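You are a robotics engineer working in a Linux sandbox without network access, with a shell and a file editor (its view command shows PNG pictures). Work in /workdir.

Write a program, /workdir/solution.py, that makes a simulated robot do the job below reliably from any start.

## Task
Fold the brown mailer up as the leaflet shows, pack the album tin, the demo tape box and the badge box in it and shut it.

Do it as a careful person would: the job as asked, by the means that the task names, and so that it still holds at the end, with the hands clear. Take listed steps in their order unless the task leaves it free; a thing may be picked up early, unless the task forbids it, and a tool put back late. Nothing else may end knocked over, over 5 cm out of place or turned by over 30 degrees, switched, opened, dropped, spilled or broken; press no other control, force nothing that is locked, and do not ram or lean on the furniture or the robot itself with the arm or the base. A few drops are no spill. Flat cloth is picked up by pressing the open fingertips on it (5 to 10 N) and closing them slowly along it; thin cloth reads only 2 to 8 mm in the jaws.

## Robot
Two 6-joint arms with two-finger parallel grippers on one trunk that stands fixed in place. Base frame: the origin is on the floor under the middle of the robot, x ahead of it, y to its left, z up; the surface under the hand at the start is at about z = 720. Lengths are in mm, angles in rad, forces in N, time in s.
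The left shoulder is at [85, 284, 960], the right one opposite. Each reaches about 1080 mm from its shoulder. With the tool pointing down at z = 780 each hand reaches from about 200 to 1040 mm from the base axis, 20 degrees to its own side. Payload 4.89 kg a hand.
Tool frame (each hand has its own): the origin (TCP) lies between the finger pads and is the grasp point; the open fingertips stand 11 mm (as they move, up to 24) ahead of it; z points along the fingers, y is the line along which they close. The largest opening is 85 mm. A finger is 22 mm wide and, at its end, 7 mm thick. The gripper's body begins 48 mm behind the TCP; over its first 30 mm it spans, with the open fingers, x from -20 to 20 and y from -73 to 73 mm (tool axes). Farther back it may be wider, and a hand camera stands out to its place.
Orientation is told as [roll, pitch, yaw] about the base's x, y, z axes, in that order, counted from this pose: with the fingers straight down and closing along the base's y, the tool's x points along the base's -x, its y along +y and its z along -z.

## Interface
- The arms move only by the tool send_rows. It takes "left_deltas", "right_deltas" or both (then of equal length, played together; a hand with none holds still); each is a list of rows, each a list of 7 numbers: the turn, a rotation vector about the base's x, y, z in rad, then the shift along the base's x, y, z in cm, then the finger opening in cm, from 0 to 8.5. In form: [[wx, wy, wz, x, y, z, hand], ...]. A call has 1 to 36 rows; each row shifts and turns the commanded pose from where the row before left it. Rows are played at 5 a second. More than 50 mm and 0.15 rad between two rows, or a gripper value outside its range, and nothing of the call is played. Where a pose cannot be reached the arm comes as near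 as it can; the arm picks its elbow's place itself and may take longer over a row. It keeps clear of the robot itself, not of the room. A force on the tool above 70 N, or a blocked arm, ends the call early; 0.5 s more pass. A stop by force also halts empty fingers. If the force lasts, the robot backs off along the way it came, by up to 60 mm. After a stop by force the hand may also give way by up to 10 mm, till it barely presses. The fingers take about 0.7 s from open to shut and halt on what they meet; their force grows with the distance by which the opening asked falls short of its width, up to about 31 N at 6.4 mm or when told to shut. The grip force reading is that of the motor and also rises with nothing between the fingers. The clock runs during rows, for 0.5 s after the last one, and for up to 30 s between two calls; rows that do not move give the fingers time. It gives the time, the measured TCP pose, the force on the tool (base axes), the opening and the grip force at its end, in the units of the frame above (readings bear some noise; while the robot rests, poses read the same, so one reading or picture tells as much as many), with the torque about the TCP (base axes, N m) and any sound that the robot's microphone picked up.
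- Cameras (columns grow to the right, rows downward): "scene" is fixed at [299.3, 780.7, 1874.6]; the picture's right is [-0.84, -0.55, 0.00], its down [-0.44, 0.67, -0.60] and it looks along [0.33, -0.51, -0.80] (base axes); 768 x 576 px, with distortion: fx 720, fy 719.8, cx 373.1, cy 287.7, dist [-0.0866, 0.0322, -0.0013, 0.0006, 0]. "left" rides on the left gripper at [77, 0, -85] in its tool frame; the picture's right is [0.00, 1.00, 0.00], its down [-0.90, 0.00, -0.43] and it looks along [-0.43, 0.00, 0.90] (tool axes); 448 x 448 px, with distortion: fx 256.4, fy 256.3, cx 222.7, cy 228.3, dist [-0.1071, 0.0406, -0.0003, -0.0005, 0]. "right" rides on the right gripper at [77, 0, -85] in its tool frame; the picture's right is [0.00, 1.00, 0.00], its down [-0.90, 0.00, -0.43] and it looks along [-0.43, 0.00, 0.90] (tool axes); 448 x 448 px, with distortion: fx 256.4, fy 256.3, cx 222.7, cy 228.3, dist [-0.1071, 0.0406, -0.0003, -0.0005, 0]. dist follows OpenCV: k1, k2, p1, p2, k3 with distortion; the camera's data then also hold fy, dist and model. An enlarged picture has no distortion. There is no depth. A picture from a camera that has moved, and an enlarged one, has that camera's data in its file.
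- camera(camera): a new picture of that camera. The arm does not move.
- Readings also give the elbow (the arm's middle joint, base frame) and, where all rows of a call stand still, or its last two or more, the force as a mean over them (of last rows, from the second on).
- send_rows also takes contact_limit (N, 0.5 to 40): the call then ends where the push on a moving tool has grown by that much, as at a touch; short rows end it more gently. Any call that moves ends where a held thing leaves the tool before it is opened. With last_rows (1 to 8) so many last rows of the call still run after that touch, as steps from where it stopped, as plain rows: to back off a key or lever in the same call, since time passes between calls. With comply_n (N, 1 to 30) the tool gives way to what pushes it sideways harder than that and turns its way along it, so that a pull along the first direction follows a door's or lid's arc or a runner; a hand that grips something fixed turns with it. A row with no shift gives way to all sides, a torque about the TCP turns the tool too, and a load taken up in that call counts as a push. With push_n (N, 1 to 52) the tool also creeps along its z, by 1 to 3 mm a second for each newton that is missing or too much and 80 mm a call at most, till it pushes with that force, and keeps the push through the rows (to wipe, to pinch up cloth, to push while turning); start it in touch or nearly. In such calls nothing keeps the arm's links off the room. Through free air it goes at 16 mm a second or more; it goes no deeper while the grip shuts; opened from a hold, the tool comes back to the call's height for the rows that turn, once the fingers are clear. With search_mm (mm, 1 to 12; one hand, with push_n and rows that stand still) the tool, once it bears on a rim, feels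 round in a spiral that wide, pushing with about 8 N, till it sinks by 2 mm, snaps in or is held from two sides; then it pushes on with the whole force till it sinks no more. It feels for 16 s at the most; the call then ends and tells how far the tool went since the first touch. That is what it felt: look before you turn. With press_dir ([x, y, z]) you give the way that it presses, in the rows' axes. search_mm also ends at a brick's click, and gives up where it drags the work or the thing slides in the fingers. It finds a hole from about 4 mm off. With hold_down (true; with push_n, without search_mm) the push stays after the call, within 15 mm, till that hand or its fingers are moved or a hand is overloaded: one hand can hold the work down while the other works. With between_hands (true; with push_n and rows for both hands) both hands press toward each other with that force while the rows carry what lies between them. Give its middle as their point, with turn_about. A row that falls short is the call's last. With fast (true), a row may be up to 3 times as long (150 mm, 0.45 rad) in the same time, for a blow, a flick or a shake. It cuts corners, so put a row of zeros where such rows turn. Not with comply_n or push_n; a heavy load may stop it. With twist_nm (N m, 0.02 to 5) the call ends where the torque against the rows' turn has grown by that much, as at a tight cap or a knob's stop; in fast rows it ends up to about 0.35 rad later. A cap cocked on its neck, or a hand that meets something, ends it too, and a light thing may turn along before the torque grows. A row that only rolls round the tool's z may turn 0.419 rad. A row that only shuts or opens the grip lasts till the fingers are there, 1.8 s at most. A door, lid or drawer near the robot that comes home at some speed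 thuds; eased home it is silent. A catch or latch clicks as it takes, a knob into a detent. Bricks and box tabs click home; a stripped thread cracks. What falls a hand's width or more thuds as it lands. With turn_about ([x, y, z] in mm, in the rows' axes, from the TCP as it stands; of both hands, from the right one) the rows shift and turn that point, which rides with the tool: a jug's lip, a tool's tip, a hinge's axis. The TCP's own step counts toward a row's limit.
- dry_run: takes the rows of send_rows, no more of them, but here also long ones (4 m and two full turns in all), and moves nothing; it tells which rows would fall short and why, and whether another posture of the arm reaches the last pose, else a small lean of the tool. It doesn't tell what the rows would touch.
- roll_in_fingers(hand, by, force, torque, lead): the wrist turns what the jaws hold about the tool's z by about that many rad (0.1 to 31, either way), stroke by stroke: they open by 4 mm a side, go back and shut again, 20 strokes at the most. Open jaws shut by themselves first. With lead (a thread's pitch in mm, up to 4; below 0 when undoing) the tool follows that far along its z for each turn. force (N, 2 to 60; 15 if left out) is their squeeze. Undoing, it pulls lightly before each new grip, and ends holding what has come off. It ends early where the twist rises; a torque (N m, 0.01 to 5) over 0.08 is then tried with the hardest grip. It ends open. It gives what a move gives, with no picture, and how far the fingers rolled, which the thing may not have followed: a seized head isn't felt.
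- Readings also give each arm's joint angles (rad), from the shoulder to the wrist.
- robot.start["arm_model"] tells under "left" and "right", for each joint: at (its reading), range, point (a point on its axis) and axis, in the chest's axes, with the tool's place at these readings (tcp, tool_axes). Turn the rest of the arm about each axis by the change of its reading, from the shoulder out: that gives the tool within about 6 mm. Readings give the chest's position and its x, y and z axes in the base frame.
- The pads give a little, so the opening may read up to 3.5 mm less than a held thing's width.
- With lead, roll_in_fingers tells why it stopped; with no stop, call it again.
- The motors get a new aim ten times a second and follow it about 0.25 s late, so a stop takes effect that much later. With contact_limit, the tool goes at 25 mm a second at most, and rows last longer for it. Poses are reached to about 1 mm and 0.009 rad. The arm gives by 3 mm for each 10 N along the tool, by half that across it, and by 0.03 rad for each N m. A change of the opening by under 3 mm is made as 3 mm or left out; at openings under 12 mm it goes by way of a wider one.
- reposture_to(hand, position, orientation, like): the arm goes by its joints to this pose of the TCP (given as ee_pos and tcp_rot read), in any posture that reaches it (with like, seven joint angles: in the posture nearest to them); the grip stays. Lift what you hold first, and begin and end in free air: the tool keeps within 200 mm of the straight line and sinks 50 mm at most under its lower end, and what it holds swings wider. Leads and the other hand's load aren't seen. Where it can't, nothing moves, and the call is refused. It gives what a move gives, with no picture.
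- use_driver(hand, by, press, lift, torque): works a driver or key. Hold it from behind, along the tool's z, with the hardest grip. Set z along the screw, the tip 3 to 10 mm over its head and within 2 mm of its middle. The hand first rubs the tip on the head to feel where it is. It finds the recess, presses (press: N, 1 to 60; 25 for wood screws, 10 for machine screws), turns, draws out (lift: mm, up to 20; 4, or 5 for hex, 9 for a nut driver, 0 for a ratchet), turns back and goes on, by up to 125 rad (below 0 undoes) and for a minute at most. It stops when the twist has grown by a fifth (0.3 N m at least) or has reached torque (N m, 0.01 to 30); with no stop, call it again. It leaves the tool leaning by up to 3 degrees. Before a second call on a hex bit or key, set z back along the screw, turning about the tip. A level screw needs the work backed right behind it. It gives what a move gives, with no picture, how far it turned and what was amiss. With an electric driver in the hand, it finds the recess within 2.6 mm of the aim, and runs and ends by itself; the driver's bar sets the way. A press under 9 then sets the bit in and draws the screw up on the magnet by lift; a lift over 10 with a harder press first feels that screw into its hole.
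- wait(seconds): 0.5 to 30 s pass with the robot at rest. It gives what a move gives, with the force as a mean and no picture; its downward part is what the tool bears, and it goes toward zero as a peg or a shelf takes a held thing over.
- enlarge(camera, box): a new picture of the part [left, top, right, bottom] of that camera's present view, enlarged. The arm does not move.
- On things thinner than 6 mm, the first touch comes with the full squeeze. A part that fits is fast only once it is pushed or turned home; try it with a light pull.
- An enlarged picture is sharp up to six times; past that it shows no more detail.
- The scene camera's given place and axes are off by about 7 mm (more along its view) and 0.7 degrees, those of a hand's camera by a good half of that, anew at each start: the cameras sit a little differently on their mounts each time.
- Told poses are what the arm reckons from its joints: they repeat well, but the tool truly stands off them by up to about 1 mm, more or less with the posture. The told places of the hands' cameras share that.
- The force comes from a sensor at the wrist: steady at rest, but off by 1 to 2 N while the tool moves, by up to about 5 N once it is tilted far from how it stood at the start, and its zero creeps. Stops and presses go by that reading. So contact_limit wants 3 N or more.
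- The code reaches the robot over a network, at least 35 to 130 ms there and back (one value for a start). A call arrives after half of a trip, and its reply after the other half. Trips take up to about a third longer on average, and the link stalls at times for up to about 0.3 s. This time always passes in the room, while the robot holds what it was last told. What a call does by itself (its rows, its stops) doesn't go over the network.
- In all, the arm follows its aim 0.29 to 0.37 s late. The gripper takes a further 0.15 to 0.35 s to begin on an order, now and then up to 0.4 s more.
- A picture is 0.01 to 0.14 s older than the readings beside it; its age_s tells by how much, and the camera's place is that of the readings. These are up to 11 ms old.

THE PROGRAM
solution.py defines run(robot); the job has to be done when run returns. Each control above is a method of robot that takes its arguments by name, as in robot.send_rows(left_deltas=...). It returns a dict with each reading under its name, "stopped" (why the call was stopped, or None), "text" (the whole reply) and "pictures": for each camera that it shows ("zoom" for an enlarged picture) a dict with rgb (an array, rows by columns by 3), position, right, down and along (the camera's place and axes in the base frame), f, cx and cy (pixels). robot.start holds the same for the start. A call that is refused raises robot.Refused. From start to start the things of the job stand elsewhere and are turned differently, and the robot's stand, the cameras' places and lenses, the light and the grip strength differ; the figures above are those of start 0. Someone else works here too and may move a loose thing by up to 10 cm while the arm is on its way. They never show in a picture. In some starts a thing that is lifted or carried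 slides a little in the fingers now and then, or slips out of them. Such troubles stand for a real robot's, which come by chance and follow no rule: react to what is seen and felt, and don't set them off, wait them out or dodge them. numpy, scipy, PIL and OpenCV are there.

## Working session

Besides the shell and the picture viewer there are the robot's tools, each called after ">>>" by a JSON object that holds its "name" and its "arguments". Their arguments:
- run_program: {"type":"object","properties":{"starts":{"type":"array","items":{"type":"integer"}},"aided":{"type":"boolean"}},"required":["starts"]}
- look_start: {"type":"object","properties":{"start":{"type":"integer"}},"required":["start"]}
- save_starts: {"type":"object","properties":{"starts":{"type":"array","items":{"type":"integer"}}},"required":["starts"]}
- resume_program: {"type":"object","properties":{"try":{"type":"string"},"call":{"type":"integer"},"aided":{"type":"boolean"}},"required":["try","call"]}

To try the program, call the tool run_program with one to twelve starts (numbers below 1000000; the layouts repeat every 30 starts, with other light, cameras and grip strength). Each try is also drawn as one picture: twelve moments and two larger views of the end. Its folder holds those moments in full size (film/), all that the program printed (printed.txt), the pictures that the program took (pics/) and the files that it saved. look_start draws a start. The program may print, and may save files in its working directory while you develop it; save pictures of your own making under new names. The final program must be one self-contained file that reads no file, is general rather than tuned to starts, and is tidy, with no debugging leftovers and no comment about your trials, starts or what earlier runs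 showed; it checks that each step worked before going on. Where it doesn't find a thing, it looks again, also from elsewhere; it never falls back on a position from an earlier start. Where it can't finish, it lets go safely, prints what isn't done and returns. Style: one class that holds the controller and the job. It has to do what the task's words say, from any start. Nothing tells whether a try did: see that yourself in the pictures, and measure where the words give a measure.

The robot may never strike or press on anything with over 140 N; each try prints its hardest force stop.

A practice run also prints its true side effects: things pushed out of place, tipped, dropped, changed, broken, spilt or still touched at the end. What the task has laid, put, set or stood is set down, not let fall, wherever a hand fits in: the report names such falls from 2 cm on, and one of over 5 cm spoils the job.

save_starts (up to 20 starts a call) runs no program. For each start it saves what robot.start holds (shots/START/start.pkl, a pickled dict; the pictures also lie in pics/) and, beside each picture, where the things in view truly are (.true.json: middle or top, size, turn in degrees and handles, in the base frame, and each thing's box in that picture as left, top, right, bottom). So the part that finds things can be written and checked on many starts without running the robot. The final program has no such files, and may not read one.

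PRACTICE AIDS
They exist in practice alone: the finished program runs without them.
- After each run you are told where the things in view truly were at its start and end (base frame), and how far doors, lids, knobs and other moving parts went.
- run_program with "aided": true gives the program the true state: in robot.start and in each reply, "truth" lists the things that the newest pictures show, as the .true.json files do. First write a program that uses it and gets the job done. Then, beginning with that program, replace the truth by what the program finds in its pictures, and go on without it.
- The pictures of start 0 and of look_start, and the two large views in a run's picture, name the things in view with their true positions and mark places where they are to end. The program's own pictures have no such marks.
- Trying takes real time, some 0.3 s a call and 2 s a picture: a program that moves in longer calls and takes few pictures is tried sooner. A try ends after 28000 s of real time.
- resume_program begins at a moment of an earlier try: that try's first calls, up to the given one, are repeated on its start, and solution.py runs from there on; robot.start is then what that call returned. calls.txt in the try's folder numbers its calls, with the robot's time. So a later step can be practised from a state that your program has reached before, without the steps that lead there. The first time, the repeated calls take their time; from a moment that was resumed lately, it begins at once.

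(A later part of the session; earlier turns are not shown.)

```bash
cd /workdir && cat job.py && cat dev.py && cat exp.py && cat mk.sh
```

```text
import re
from itertools import product

import numpy as np
import cv2
from scipy.spatial.transform import Rotation

HANDS = ("left", "right")
SIDE = {"left": -1, "right": 1}
OTHER = {"left": "right", "right": "left"}
ARM_FOOT = {"left": np.array([60, 420, 960]), "right": np.array([60, -420, 960])}
EX, EY, EZ = np.eye(3)
DOWN = np.diag([-1.0, 1.0, -1.0])
TABLE = 720.0
ITEMS = {"album tin": (89, 53), "demo tape box": (75, 56), "badge box": (66, 46)}
ITEM_HEIGHT = 16


def unit(v):
    v = np.asarray(v, float)
    return v / np.linalg.norm(v)


def rigid(R=np.eye(3), p=(0, 0, 0)):
    T = np.eye(4)
    T[:3, :3], T[:3, 3] = R, p
    return T


def shift(x=0.0, y=0.0, z=0.0):
    return rigid(p=(x, y, z))


def turn(axis, deg, about=(0, 0, 0)):
    R = Rotation.from_rotvec(unit(axis) * np.radians(deg)).as_matrix()
    return rigid(R, np.asarray(about, float) - R @ about)


def apply(T, points):
    return np.asarray(points, float) @ T[:3, :3].T + T[:3, 3]


def tool(point, z, x, at=(0, 0, 0)):
    """Tool pose with its z and (roughly) its x as given and its own point `at` on `point`."""
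    z = unit(z)
    y = unit(np.cross(z, x))
    R = np.c_[np.cross(y, z), y, z]
    return rigid(R, np.asarray(point, float) - R @ at)


def delta(A, B):
    """Rotation vector and shift that take pose A to pose B."""
    return np.r_[Rotation.from_matrix(B[:3, :3] @ A[:3, :3].T).as_rotvec(), B[:3, 3] - A[:3, 3]]


def between(A, B, part):
    d = delta(A, B) * part
    return rigid(Rotation.from_rotvec(d[:3]).as_matrix() @ A[:3, :3], A[:3, 3] + d[3:])


def sin(deg):
    return np.sin(np.radians(deg))


def cos(deg):
    return np.cos(np.radians(deg))


def reach(opening):
    """How far the fingertips stand ahead of the TCP."""
    return np.sqrt(57 ** 2 - (opening / 2 - 5.5) ** 2) - 32.8


def poke(point, normal, z, x):
    """Pose of the shut fingertips, lying against a plane at `point` from the side of its `normal`."""
    T = tool(point, z, x, (0, 0, reach(0)))
    n = T[:3, :3].T @ normal
    return shift(*(np.asarray(normal) * (11 * abs(n[0]) + 7 * abs(n[1])))) @ T


def front(angle):
    return turn(-EX, angle, (0, -61.3, 1.5))


def back(angle):
    return turn(EX, angle, (0, 61.3, 1.5))


def lid(wall, angle):
    return back(wall) @ turn(EX, angle, (0, 133.6, 1.5))


def ear(wall, side, angle):
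    return wall @ turn((0, -side, 0), angle, (90 * side, 0, 1.5))


def flap(lean, angle):
    return lid(88, lean - 88) @ turn(EX, angle, (0, 254, 1.5))


def posture(hand, T):
    """How far the arm is stretched (817 is straight) and how far the wrist is rolled, in degrees, at this pose."""
    wrist = T[:3, 3] - 242 * T[:3, 2] - ARM_FOOT[hand]
    heading = np.arctan2(wrist[1], wrist[0]) - SIDE[hand] * np.arcsin(min(1, 134 / np.hypot(*wrist[:2])))
    out = np.array([np.cos(heading), np.sin(heading), 0])
    link = unit(np.cross(T[:3, 2], np.cross(EZ, out)))
    wrist -= 100 * link
    return np.hypot(wrist @ out, wrist[2]), np.degrees(np.arctan2(link @ T[:3, 1], -link @ T[:3, 0]))


class Job:
    def __init__(self, robot):
        self.robot = robot
        self.last = robot.start
        self.pose = {h: self.measured(h) for h in HANDS}
        self.grip = {h: min(85.0, self.last[h + "_width"]) for h in HANDS}

    def note(self, reply):
        if "left_ee_pos" in reply:
            self.last = reply
        return reply

    def measured(self, hand):
        R = Rotation.from_euler("xyz", self.last[hand + "_tcp_rot"]).as_matrix()
        return rigid(R @ DOWN, self.last[hand + "_ee_pos"])

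    def move(self, paths, step=45.0, spin=0.14, resumes=5, **options):
        """Plays {hand: [(pose, opening), ...]}; the hands reach their n-th waypoints together."""
        track = {h: [(self.pose[h], self.grip[h])] for h in paths}
        for k in range(max(len(p) for p in paths.values())):
            legs = {}
            for h, path in paths.items():
                (A, g0), (B, g1) = track[h][-1], path[k] if k < len(path) else (None, None)
                legs[h] = (A, A if B is None else B, g0, g0 if g1 is None else g1)
            n = int(np.ceil(max(1, *(np.linalg.norm(row[:3]) / spin for row in (delta(*l[:2]) for l in legs.values())),
                                *(np.linalg.norm(delta(*l[:2])[3:]) / step for l in legs.values()))))
            for h, (A, B, g0, g1) in legs.items():
                track[h] += [(between(A, B, i / n), g0 + (g1 - g0) * i / n) for i in range(1, n + 1)]
        count = len(next(iter(track.values())))
        for a in range(1, count, 36):
            args = {}
            for h in paths:
                args[h + "_deltas"] = []
                for T, g in track[h][a:a + 36]:
                    row = delta(self.pose[h], T)
                    args[h + "_deltas"].append([float(v) for v in (*row[:3], *(row[3:] / 10), g / 10)])
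                    self.pose[h], self.grip[h] = T, g
            stopped = self.note(self.robot.send_rows(**args, **options))["stopped"]
            if stopped:
                for h in paths:
                    self.pose[h] = self.measured(h)
                row = re.search(r"row (\d+)", stopped)
                if "left the tool" in stopped and row and resumes:
                    rest = min(a + int(row.group(1)) - 1, count - 1)
                    return self.move({h: track[h][rest:] for h in paths}, step * 1.01, spin * 1.01, resumes - 1, **options)
                return stopped
        return None

    def lift(self, hands, height):
        goal = {h: [(shift(z=height) @ self.pose[h], None)] for h in hands}
        if self.move(goal):
            self.move(goal)
        for h in hands:
            self.pose[h] = self.measured(h)

    def go(self, hand, *path, **options):
        return self.move({hand: list(path)}, **options)

    def travel(self, hand, goal, opening=None, height=0):
        """Moves over to `goal`, no lower than `height` on the way, turning the wrist the way that its range allows."""
        ends = [shift(z=max(0, TABLE + height - T[2, 3])) @ T for T in (self.pose[hand], goal)]
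        rolls = [posture(hand, T)[1] for T in ends]
        plain = [T @ turn(EZ, -roll) for T, roll in zip(ends, rolls)]
        way = [between(*plain, k) @ turn(EZ, np.interp(k, (0, 1), rolls)) for k in (0.25, 0.5, 0.75)]
        return self.go(hand, *[(T, opening) for T in (ends[0], *way, ends[1], goal)])

    def press(self, hand, force, path, **options):
        stopped = self.go(hand, *path, push_n=force, press_dir=[0, 0, -1], **options)
        self.pose[hand] = self.measured(hand)
        return stopped

    def wall_grip(self, hand, angle):
        """Pinch on the front wall, in the mailer's frame."""
        s = SIDE[hand]
        return front(angle) @ tool((s * 50, -116, 1.5), (-s * sin(25), cos(25), 0), s * EX)

    def slide_blank(self, goal):
        """Cages the flat blank by two opposite inner corners and slides it toward `goal`."""
        way = [between(self.box, goal, k / 20) for k in range(21)]
        best = (-1,)
        for corner in ((-1, 1), (1, 1), (-1, -1), (1, -1)):
            spots = {h: -SIDE[h] * np.array([*corner, 0]) * (154, 73, 0) for h in HANDS}
            count = 0
            for T in way:
                at = {h: apply(T, spots[h]) for h in HANDS}
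                if at["left"][1] < at["right"][1] or any(np.hypot(*(at[h] - ARM_FOOT[h])[:2]) > 890 for h in HANDS):
                    break
                count += 1
            if count > best[0]:
                best = (count, spots)
        count, spots = best
        facing = -EY if way[count // 2][0, 1] > 0 else EY

        def tip(hand, T, gap, height):
            return T @ tool(spots[hand] + np.sign(spots[hand]) * gap + height * EZ, -EZ, facing, (0, 0, reach(0))), 0

        self.move({h: [tip(h, self.box, 14, 80), tip(h, self.box, 14, 8)] for h in HANDS})
        self.move({h: [tip(h, self.box, 14, 0.4), tip(h, self.box, 14, 0.4), tip(h, self.box, 2.5, 0.4)] for h in HANDS}, step=8)
        self.log("caged")
        self.move({h: [tip(h, T, 2.5, 0.4) for T in way[2:count:2]] for h in HANDS}, step=12, spin=0.07)
        self.box = way[(count - 1) // 2 * 2]
        self.log("slid")
        self.move({h: [tip(h, self.box, 6, 0.4), tip(h, self.box, 6, 90)] for h in HANDS})
        self.log("off")

    def hold_base(self):
        hold = poke((20, 30, 3), EZ, (0, -sin(28), -cos(28)), -EY)
        self.go("left", (shift(z=60) @ self.box @ hold, 0), (shift(z=3) @ self.box @ hold, 0))
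        self.press("left", 20, [(None, None)] * 5, hold_down=True)
        self.log("pressed")

    def fold_front(self):
        def stick(angle, radius=58):
            T = front(angle)
            return self.box @ poke(apply(T, (32, -61.3 - radius, 0)), -T[:3, 2], (0, sin(40), -cos(40)), -EY)
        ready = shift(*(-35 * self.box[:3, 1])) @ stick(-5, 68)
        self.go("right", (shift(z=90) @ ready, 0), (ready, 0))
        self.go("right", (stick(-2, 68), 0), step=12)
        self.log("under")
        self.go("right", *[(stick(a, np.interp(a, (0, 70), (68, 57))), 0) for a in (8, 20, 32, 44, 56, 68, 80, 92, 104, 116, 128)])
        self.go("right", *[(stick(a), 0) for a in (140, 150, 158, 166, 174, 179, 183, 183)]); self.log("front")
        
        self.go("right", *[(stick(a), 0) for a in (165, 145, 125, 105, 85, 65)], (shift(z=70) @ stick(55), 0))
        self.log("rest")

    def take_wall(self, hand, angle, opening=40):
        grip = self.box @ self.wall_grip(hand, angle)
        self.go(hand, (grip @ shift(z=-55), opening), (grip, opening))
        self.go(hand, (None, 0))
        self.hold = self.wall_grip(hand, angle)
        self.log("pinched")

    def let_go(self, hand, opening=30):
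        self.go(hand, (None, opening))
        self.go(hand, (self.pose[hand] @ shift(z=-60), None))

    def carry(self, box):
        """The holder's waypoint that puts the mailer at `box`."""
        return box @ self.hold, None

    def fold_back(self):
        def rolled(deg):
            return self.box @ turn(EY, deg, (147, 0, 0))

        def wing(wall, lean, roll=0, at=(-124, 208), skew=0):
            return rolled(roll) @ lid(wall, lean - wall) @ tool((*at, 1.5), (cos(skew), -sin(skew), 0), EY), None

        self.lift(["left"], 130)
        ready = wing(0, 0, 22)[0] @ shift(z=-60)
        self.go("left", (self.box @ tool((-170, 120, 200), (1, 0, -1), (1, 0, 1)), 70), (shift(z=30) @ ready, 70))
        self.go("right", self.carry(rolled(22)), spin=0.08)
        self.log("rolled")
        self.go("left", (ready, 70), wing(0, 0, 22))
        self.go("left", (None, 0))
        self.log("wing")
        way = [(a, np.interp(a, (0, 80, 140), (0, 80, 98)), np.interp(a, (10, 80), (22, 0))) for a in range(10, 141, 10)]
        self.move({"left": [wing(*w) for w in way], "right": [self.carry(rolled(w[2])) for w in way]})
        self.log("back")
        self.go("left", wing(125, 92), wing(110, 86), wing(92, 82))
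        self.go("left", (None, 18))
        self.go("left", wing(92, 82, 0, (-112, 240), 8), wing(92, 82, 0, (-80, 250), 12))
        self.go("left", (None, 0))
        self.log("back rest")
        self.go("left", (shift(z=-8) @ self.pose["left"], None), step=2, contact_limit=4)
        self.hold = np.linalg.inv(self.box) @ self.pose["left"]
        self.log("down")
        self.let_go("right")
        self.log("level"); self.shot()

    def fold_ears(self, hand):
        s = SIDE[hand]
        for wall, row in ((back(90), 1), (front(83), -1)):
            def stick(angle, off=(0, 0, 0)):
                T = ear(wall, s, angle)
                radius, height = np.interp(angle, (0, 60), (48, 42)), np.interp(angle, (-60, 70), (25, 17))
                skew = np.interp(angle, (-60, 90), (-20, 20))
                z = (-s * cos(40) * cos(skew), row * cos(40) * sin(skew), -sin(40))
                point = apply(T, (s * (90 + radius), row * (61.3 + height), 0))
                return self.box @ shift(*off) @ poke(point, -T[:3, 2], z, -EY), 0
            self.go(hand, stick(-60, (s * 70, row * 25, 25)), stick(-60, (0, row * 12, 0)),
                    *[stick(a) for a in (-50, -25, 0, 20, 40, 60, 80, 100, 120, 135, 150, 160, 170, 170)])
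            self.log("ear")
            self.go(hand, *[stick(a) for a in (145, 120, 95, 70)], stick(70, (s * 70, 0, 25)))
            self.log("ear rest")

    def push_front(self, hand):
        def stick(angle, off=(0, 0, 0)):
            T = front(angle)
            return self.box @ shift(*off) @ poke(apply(T, (SIDE[hand] * 60, -120, 0)), -T[:3, 2], (-0.5 * SIDE[hand], 0.5, -0.7), -EY), 0
        self.go(hand, stick(60, (SIDE[hand] * 70, 0, 30)), stick(60), stick(80), stick(94), stick(94))
        self.log("pushed")
        self.go(hand, stick(60), stick(60, (SIDE[hand] * 70, 0, 30)))
        self.log("front rest")

    def fold_side(self, hand, pivot):
        s, holder = SIDE[hand], OTHER[hand]

        def jaws(out, height, slope, opening):
            """The edge of the fingertip that works the inner wall at that place, the tool sloping inward."""
            T = tool((s * out, 0, height), (-s * cos(slope), 0, -sin(slope)), -EY)
            upper = np.sign(T[:3, 1] @ (-s, 0, 1))
            return self.box @ T @ shift(0, -upper * opening / 2, -reach(opening)), opening

        def wedge(bend):
            """One fingertip on the outer wall and one on the inner wall, which is bent over by `bend`."""
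            inner = np.array([93.2, 74.7]) + 6.3 * np.array([-sin(bend / 2), cos(bend / 2)])
            inner += np.interp(bend, (80, 140), (46, 60)) * np.array([-sin(bend), cos(bend)]) + 1.5 * np.array([cos(bend), sin(bend)])
            inner[1] = max(inner[1], np.interp(bend, (156, 180), (19, 22)))
            span = inner - (94.7, np.interp(bend, (0, 80, 140, 160, 180), (43, 27, 15, 16, 21.5)))
            inner[0] -= np.interp(bend, (50, 90), (-1, 1.5))
            return jaws(*inner, max(22, np.degrees(np.arctan2(-span[0], span[1]))), min(85, np.linalg.norm(span)))

        self.move({holder: [self.carry(self.box @ turn(EY, -s * np.degrees(95 / (250 + pivot)), (-s * pivot, 0, 0)))], hand: [jaws(275, 70, 33, 0)]})
        self.go(hand, jaws(275, 34, 33, 0), jaws(220, 34, 33, 0))
        self.log("under")
        self.move({holder: [self.carry(self.box)], hand: [jaws(205, 55, 33, 0), jaws(175, 90, 26, 0), jaws(145, 116, 22, 0)]}, step=20)
        self.go(hand, *[jaws(145, 116, 22, w) for w in (20, 40, 60, 85, 85)])
        self.log("opened")
        self.go(hand, *[wedge(b) for b in range(6, 151, 6)], step=15)
        self.log("bend 150")
        for a in (150, 160, 170):
            self.go(hand, *[wedge(a + b) for b in (2.5, 5, 7.5, 10)])
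            self.log(f"bend {a + 10}")
        self.go(hand, (None, 0))
        self.log("shut")
        self.go(hand, (None, 22))
        top = self.box @ tool((s * 89, 0, 76), -EZ, -EY, (0, 0, reach(0)))
        self.go(hand, (shift(z=16) @ top, None), (None, 0))
        self.go(hand, (shift(z=-14) @ top, 0), step=3, contact_limit=28)
        self.log("top")
        self.go(hand, (shift(z=16) @ top, 0), (None, 30))
        self.log("seated")

    def take_side(self, hand):
        grip = tool((SIDE[hand] * 90, 0, 45), -EZ, -EY)
        self.go(hand, (self.box @ grip, 30))
        self.go(hand, (None, 0))
        self.hold = grip
        self.log("side held")

    def choose_grasp(self, item, size):
        """The most upright pinch that the right arm reaches, in the item's frame, its width and whether it is upright."""
        choices = []
        for quarter in range(4):
            length, width = size[::-1] if quarter % 2 else size
            for tilt, skew, camera, short in product((0, 10, 20, 30, 40, 50), (0, -12, 12, -22, 22), (-1, 1), (0, 1)):
                if width + 0.8 * abs(skew) > 76 or (camera < 0 and tilt > 20) or (not tilt and (skew or short)):
                    continue
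                tip = (-short * (length / 2 - 16) + 8 * sin(tilt), 0, 3 + 11 * sin(tilt))
                grasp = turn(EZ, 90 * quarter + skew) @ tool(tip, (sin(tilt), 0, -cos(tilt)), camera * EX, (0, 0, reach(width)))
                stretch, roll = posture("right", item @ grasp)
                cost = tilt + abs(skew) + 8 * short + (width - size[1]) + abs(roll) / 20
                cost += 20 * max(0, stretch - 804) + 20 * max(0, abs(roll) - 160)
                choices.append((cost, grasp, width, not tilt))
        return min(choices, key=lambda choice: choice[0])[1:]

    def set_down(self, pose, width):
        self.go("right", (shift(z=6) @ pose, None))
        self.go("right", (shift(z=-6) @ pose, None), step=3, contact_limit=4)
        self.log("set")
        self.go("right", (None, min(85, width + 14)))
        self.lift(["right"], 110)

    def pack(self, name, level):
        for _ in range(3):
            item = self.find(name)
            grasp, width, upright = self.choose_grasp(item, ITEMS[name])
            self.travel("right", shift(z=70) @ item @ grasp, 85, 130)
            self.go("right", (item @ grasp, None))
            self.go("right", (None, 0))
            self.log("gripped")
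            self.lift(["right"], 110)
            self.note(self.robot.wait(seconds=0.5)); self.log(f"lifted {self.last['right_wrist_force']}")
            if upright:
                place = self.box @ tool((0, 4, 6 + level * ITEM_HEIGHT), -EZ, -EY, (0, 0, reach(width)))
                self.travel("right", shift(z=100 - level * ITEM_HEIGHT) @ place, None, 130)
                self.set_down(place, width)
                return
            place = rigid(item[:3, :3], apply(self.box, (190, -10, 0))) @ grasp
            self.travel("right", shift(z=40) @ place, None, 90)
            self.set_down(place, width)

    def flap_grip(self, hand, lean, angle):
        s = SIDE[hand]
        return self.box @ flap(lean, angle) @ tool((s * 25, 298, 1.5), (-s * sin(28), -cos(28), 0), s * EX)

    def take_flap(self, hand):
        grip = self.flap_grip(hand, 75, 15)
        self.travel(hand, grip @ shift(z=-70), 75, 200)
        self.go(hand, (grip, None))
        self.go(hand, (None, 0))
        self.go(hand, (self.flap_grip(hand, 72, 22), None))
        self.log("flap held")

    def fold_wing(self, hand):
        s = SIDE[hand]
        plane = self.box @ lid(88, -16)

        def stick(angle, off=(0, 0, 0)):
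            T = turn((0, -s, 0), angle, (82.2 * s, 0, 1.5))
            skew = np.interp(angle, (0, 180), (-20, 30))
            z = (-s * cos(30) * cos(skew), -sin(30), -cos(30) * sin(skew))
            return plane @ shift(*off) @ poke(apply(T, (s * 127, 204, 0)), -T[:3, 2], z, EZ), 0

        self.travel(hand, stick(-20, (s * 80, 20, 0))[0], 0, 150)
        self.go(hand, *[stick(a) for a in (-20, 0, 20, 40, 60, 80, 100, 120, 140, 155, 170, 178, 184, 184)])
        self.log("wing")
        self.go(hand, *[stick(a) for a in (160, 135, 110, 80)], stick(80, (s * 80, 20, 0)))
        self.log("wing rest")

    def fold_flap(self, hand):
        self.go(hand, *[(self.flap_grip(hand, 72, a), None) for a in (40, 60, 80, 100, 118, 118)])
        self.log("flap")
        self.go(hand, *[(self.flap_grip(hand, 76, a), None) for a in (100, 80, 62)])
        self.let_go(hand, 40)
        self.log("flap rest")

    def tuck(self):
        def stick(lean, angle, away=0):
            over = lean + angle - 180
            pivot = np.clip(over, -10, 72) - over
            flat = self.box @ flap(lean, angle) @ tool((0, 294, -away), EZ, EY, (0, 0, reach(0)))
            return flat @ turn(-EY, pivot, (11 * np.sign(pivot), 0, reach(0))), 0

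        self.travel("left", stick(76, 60, 40)[0], 0, 300)
        self.go("left", stick(76, 60), stick(95, 62), stick(112, 64), stick(130, 68)); self.log("forward")
        self.go("left", stick(134, 78), stick(136, 88)); self.log("bending")
        self.go("left", stick(138, 98), stick(140, 109)); self.log("bent"); self.shot()
        self.go("left", stick(146, 110), stick(151, 110), stick(155, 109)); self.log("entered"); self.shot()
        self.go("left", stick(155, 109, 15), stick(150, 109, 45)); self.log("left")
        top = self.box @ tool((0, -40, 75), -EZ, -EY, (0, 0, reach(0)))
        self.go("left", (shift(z=90) @ self.box @ shift(y=-50) @ np.linalg.inv(self.box) @ top, 0), (shift(z=70) @ top, 0), (shift(z=15) @ top, 0), step=20)
        self.log("lowered")
        self.go("left", (shift(z=-10) @ top, 0), step=3, contact_limit=10)
        self.log(f"pressed {self.last['left_ee_pos']}")
        self.lift(["left"], 120)
        self.log("shut"); self.shot()


import pickle
SHORT = {'front wall':'F','back wall':'B','left front ear':'lfe','right front ear':'rfe','left back ear':'lbe','right back ear':'rbe','left outer wall':'Lo','right outer wall':'Ro','left wall top':'Lt','right wall top':'Rt','left inner wall':'Li','right inner wall':'Ri','lid':'lid','left lid wing':'lw','right lid wing':'rw','tuck flap':'tk'}
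class Dev(Job):
    def __init__(s, robot):
        s.truth = {}; s.seen = {}; super().__init__(robot); s.f = open('log.txt', 'w'); s.note(robot.start)
        if 'brown mailer' in s.truth: s.box = s.truebox()
        s.n = 0
        if STATE:
            for k, v in pickle.loads(bytes.fromhex(STATE)).items(): setattr(s, k, v)
    def note(s, r):
        s.n = getattr(s, 'n', 0) + 1
        for t in r.get('truth', None) or []: s.truth[t['name']] = t
        if r.get('stopped') and hasattr(s, 'f'): print('   STOP', r['stopped'][:150], file=s.f, flush=True)
        if hasattr(s, 'f'):
            for l in r.get('text', '').split('\n'):
                if any(w in l for w in ('sound', 'short', 'heard')): print('   |', l[:150], file=s.f, flush=True)
        return super().note(r)
    def truebox(s):
        t = s.truth['brown mailer']; return shift(t['centre'][0], t['centre'][1], 720) @ turn(EZ, t['yaw'])
    def log(s, tag=''):
        r = s.last; o = f"#{s.n} {tag} t{r['t']:.0f}"; B = getattr(s, 'box', np.eye(4)); Bi = np.linalg.inv(B)
        fm = lambda v: ','.join(f'{x:.0f}' for x in v)
        for h in HANDS:
            T = s.measured(h); F = B[:3, :3].T @ r[h + '_wrist_force']
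            e = np.linalg.norm(T[:3, 3] - s.pose[h][:3, 3])
            if np.linalg.norm(F) > 2.5: o += f" {h[0].upper()}F[{fm(F)}]"
            if e > 1.5: o += f" {h[0].upper()}err{e:.0f}"
            if abs(r[h + '_width'] - s.grip[h]) > (2 if s.grip[h] else 3.5) or (s.grip[h] < 30 and .3 < r[h + '_width'] < 2.2): o += f" {h[0].upper()}w{r[h+'_width']:.1f}"
        for t in r.get('truth', []):
            if t['name'] == 'brown mailer':
                o += f" M[{fm(apply(Bi, t['centre']))}],{t['yaw']:.0f},{t['tilt']}"
            if t['name'] in ITEMS:
                p = apply(Bi, t['centre']).round()
                if np.abs(p - s.seen.get(t['name'], 0)).max() > 1.5: o += f" {t['name'][:5]}[{fm(p)}],{t['yaw']:.0f},{t['tilt']}"; s.seen[t['name']] = p
            k = SHORT.get(t['name'][13:])
            if k and abs(t['now'] - s.seen.get(k, 0)) > 0.9: o += f" {k}={t['now']:.0f}"; s.seen[k] = t['now']
        print(o, file=s.f, flush=True)
        with open('states.txt', 'a') as g: print(s.n, pickle.dumps({k: v for k, v in vars(s).items() if k not in ('robot', 'last', 'f', 'sc')}).hex(), file=g)
    def find(s, name):
        t = s.truth[name]; return shift(t['centre'][0], t['centre'][1], 720) @ turn(EZ, t['yaw'])
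    def bad(s, **k):
        return any(not lo <= s.seen.get(n, 0) <= hi for n, (lo, hi) in k.items())
    def shot(s, cam='scene', at=(0, 30, 60), half=170):
        if cam != 'scene': return s.note(s.robot.camera(camera=cam))
        if not hasattr(s, 'sc'):
            s.sc = s.robot.start['pictures'].get('scene') or s.note(s.robot.camera(camera='scene'))['pictures']['scene']
        c = s.sc
        q = np.array([c['right'], c['down'], c['along']]) @ (apply(s.box, at) - c['position'])
        u, v = c['f'] * q[0] / q[2] + c['cx'], c['f'] * q[1] / q[2] + c['cy']; k = half * c['f'] / q[2]
        return s.note(s.robot.enlarge(camera='scene', box=[int(max(0,u - k * 4 / 3)), int(max(0,v - k)), int(min(767,u + k * 4 / 3)), int(min(575,v + k))]))




def run(robot):
    j = Dev(robot)
    j.truth.update({n: dict(name=n, centre=c, yaw=y) for n, c, y in (('album tin', (639, -85), 43), ('demo tape box', (808, -11), -162), ('badge box', (939, -36), -79)) if n not in j.truth})
    j.let_go('right')
    top = j.box @ tool((89, 0, 76), -EZ, -EY, (0, 0, reach(0)))
    j.go('right', (shift(z=16) @ top, None), (None, 0))
    j.go('right', (shift(z=-14) @ top, 0), step=3, contact_limit=28); j.log('top')
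    j.lift(['right'], 60)
    j.go('left', (j.box @ tool((-260, -20, 220), -EZ, -EY), 75))
    for k, n in enumerate(ITEMS): j.pack(n, k)
    j.log('packed'); j.shot()
    if 'truth' in j.last: j.box = j.truebox()
    j.take_flap('left'); j.fold_wing('right')
    j.let_go('left', 60); j.go('left', (j.box @ tool((-220, 30, 260), (1, 0, -2), -EY), 0))
    j.take_flap('right'); j.fold_wing('left')
    j.fold_flap('right')
    j.travel('right', j.box @ tool((260, -20, 220), -EZ, -EY), 0)
    j.tuck()
cat job.py dev.py exp.py > solution.py
if [ -n "$1" ]; then echo "STATE = '$(grep "^$2 " runs/$1_*/states.txt | tail -1 | cut -d' ' -f2)'" >> solution.py; else echo "STATE = ''" >> solution.py; fi
```

```bash
cd /workdir && ls && cat full.py && cat mock.py
```

```text
base.py
dev.py
exp.py
full.py
geo.py
job.py
last.sh
lay.py
log.txt
mk.sh
mock.py
mont.py
pics
runs
shots
solution.py
start0
t1.py
t2.py
t3.py
tmp
util.py


def run(robot):
    j = Dev(robot)
    j.slide_blank(shift(630, 260, 720) @ turn(EZ, -90))
    if 'truth' in j.last: j.box = j.truebox()
    j.hold_base()
    j.fold_front()
    if 'truth' in j.last and j.bad(F=(70, 95)): return
    if 'truth' in j.last: j.box = j.truebox()
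    j.take_wall('right', 84)
    j.fold_back()
    j.go('right', (j.box @ tool((200, -20, 130), (-cos(40), 0, -sin(40)), -EY), 0))
    j.log('ready')
    j.fold_ears('right')
    j.push_front('right')
    j.fold_side('right', 147)
"""offline check of solution.py: IK, joint limits, arm gap, table clearance"""
import sys,pickle,json,glob,numpy as np,importlib.util
import geo
from scipy.spatial.transform import Rotation as Rot
class Mock:
    class Refused(Exception): pass
    def __init__(s,n):
        s.start=pickle.load(open(f'shots/{n}/start.pkl','rb')); t=json.load(open(f'shots/{n}/pics/000_scene.true.json'))
        s.start['truth']=t if isinstance(t,list) else t.get('things',t)
        s.r={k:v for k,v in s.start.items() if k!='truth'}; s.t=0; s.n=0
        s.T={h:geo.H(Rot.from_euler('xyz',s.r[h+'_tcp_rot']).as_matrix()@geo.R0,s.r[h+'_ee_pos']) for h in('left','right')}
        s.q={h:np.array(s.r[h+'_joint angles'])[[0,1,3,4,5,6]] for h in s.T}; s.w={h:85 for h in s.T}; s.stat={}
    def send_rows(s,left_deltas=None,right_deltas=None,**kw):
        D={h:d for h,d in(('left',left_deltas),('right',right_deltas)) if d}; s.n+=1
        st=s.stat
        def lo(k,v): st[k]=min(st.get(k,1e9),v)
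        for i in range(len(next(iter(D.values())))):
            for h,d in D.items():
                r=np.array(d[i]); assert np.linalg.norm(r[:3])<=.15 and np.linalg.norm(r[3:6])<=5 and -1e-9<=r[6]<=8.5+1e-9,r
                T=s.T[h]; T[:3,:3]=Rot.from_rotvec(r[:3]).as_matrix()@T[:3,:3]; T[:3,3]+=r[3:6]*10; s.w[h]=r[6]*10
                q,e=geo.ik(h,T[:3,3],T[:3,:3],s.q[h]); H=h[0].upper()
                lo(H+'err',-e); lo(H+'dq',-np.abs(q-s.q[h]).max()*100); s.q[h]=q
                lo(H+'j7',np.degrees(3.05-abs(q[5]))); lo(H+'sing',np.degrees(np.arcsin(abs(np.sin(q[4]))))); lo(H+'elb',np.degrees(abs(q[2])))
                C=np.vstack([geo.corners(T@a,b) for a,b in geo.grip(s.w[h]).values()]); C=C[C[:,0]>520]
                if len(C): lo(H+'z',C[:,2].min()-720)
                lo(H+'armz',min(min(a[2],b[2])-r_ for a,b,r_ in geo.caps(h,q))-720)
            lo('arm',geo.armgap(s.q['left'],s.q['right']))
            if np.linalg.norm(s.T['left'][:3,3]-s.T['right'][:3,3])<350:
                lo('grip',geo.gripgap(*[(s.T[h][:3,3],s.T[h][:3,:3],s.w[h]) for h in s.T]))
            s.t+=.2
        s.t+=.6; return s.reply()
    def reply(s):
        for h,T in s.T.items():
            s.r[h+'_ee_pos']=list(T[:3,3]); s.r[h+'_tcp_rot']=list(Rot.from_matrix(T[:3,:3]@geo.R0).as_euler('xyz')); s.r[h+'_width']=max(2,s.w[h])
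        s.r.update(t=s.t,stopped=None,text=''); return dict(s.r)
    def wait(s,**k): return s.reply()
    def camera(s,**k): return s.reply()
    def enlarge(s,**k): return s.reply()
LIM=dict(err=-2,dq=-30,j7=15,sing=20,elb=25,z=10,armz=25,arm=25,grip=20)
sp=importlib.util.spec_from_file_location('sol','solution.py'); m=importlib.util.module_from_spec(sp); sp.loader.exec_module(m)
R=Mock(int(sys.argv[1]) if len(sys.argv)>1 else 0)
def log(j,tag=''):
    print(f'{tag:12s} t{R.t:.0f}',' '.join(f'{k}={v:.0f}' for k,v in R.stat.items() if v<LIM[k.lstrip('LR')])); R.stat={}
if m.STATE:
    st=pickle.loads(bytes.fromhex(m.STATE))
    for h in R.T:
        T0=R.T[h].copy()
        for k in np.linspace(0,1,20): P=m.between(T0,st['pose'][h],k); R.q[h],e=geo.ik(h,P[:3,3],P[:3,:3],R.q[h])
        R.T[h]=st['pose'][h].copy()
    R.reply()
m.Dev.log=log; m.Dev.shot=lambda *a,**k:None
m.run(R)
```

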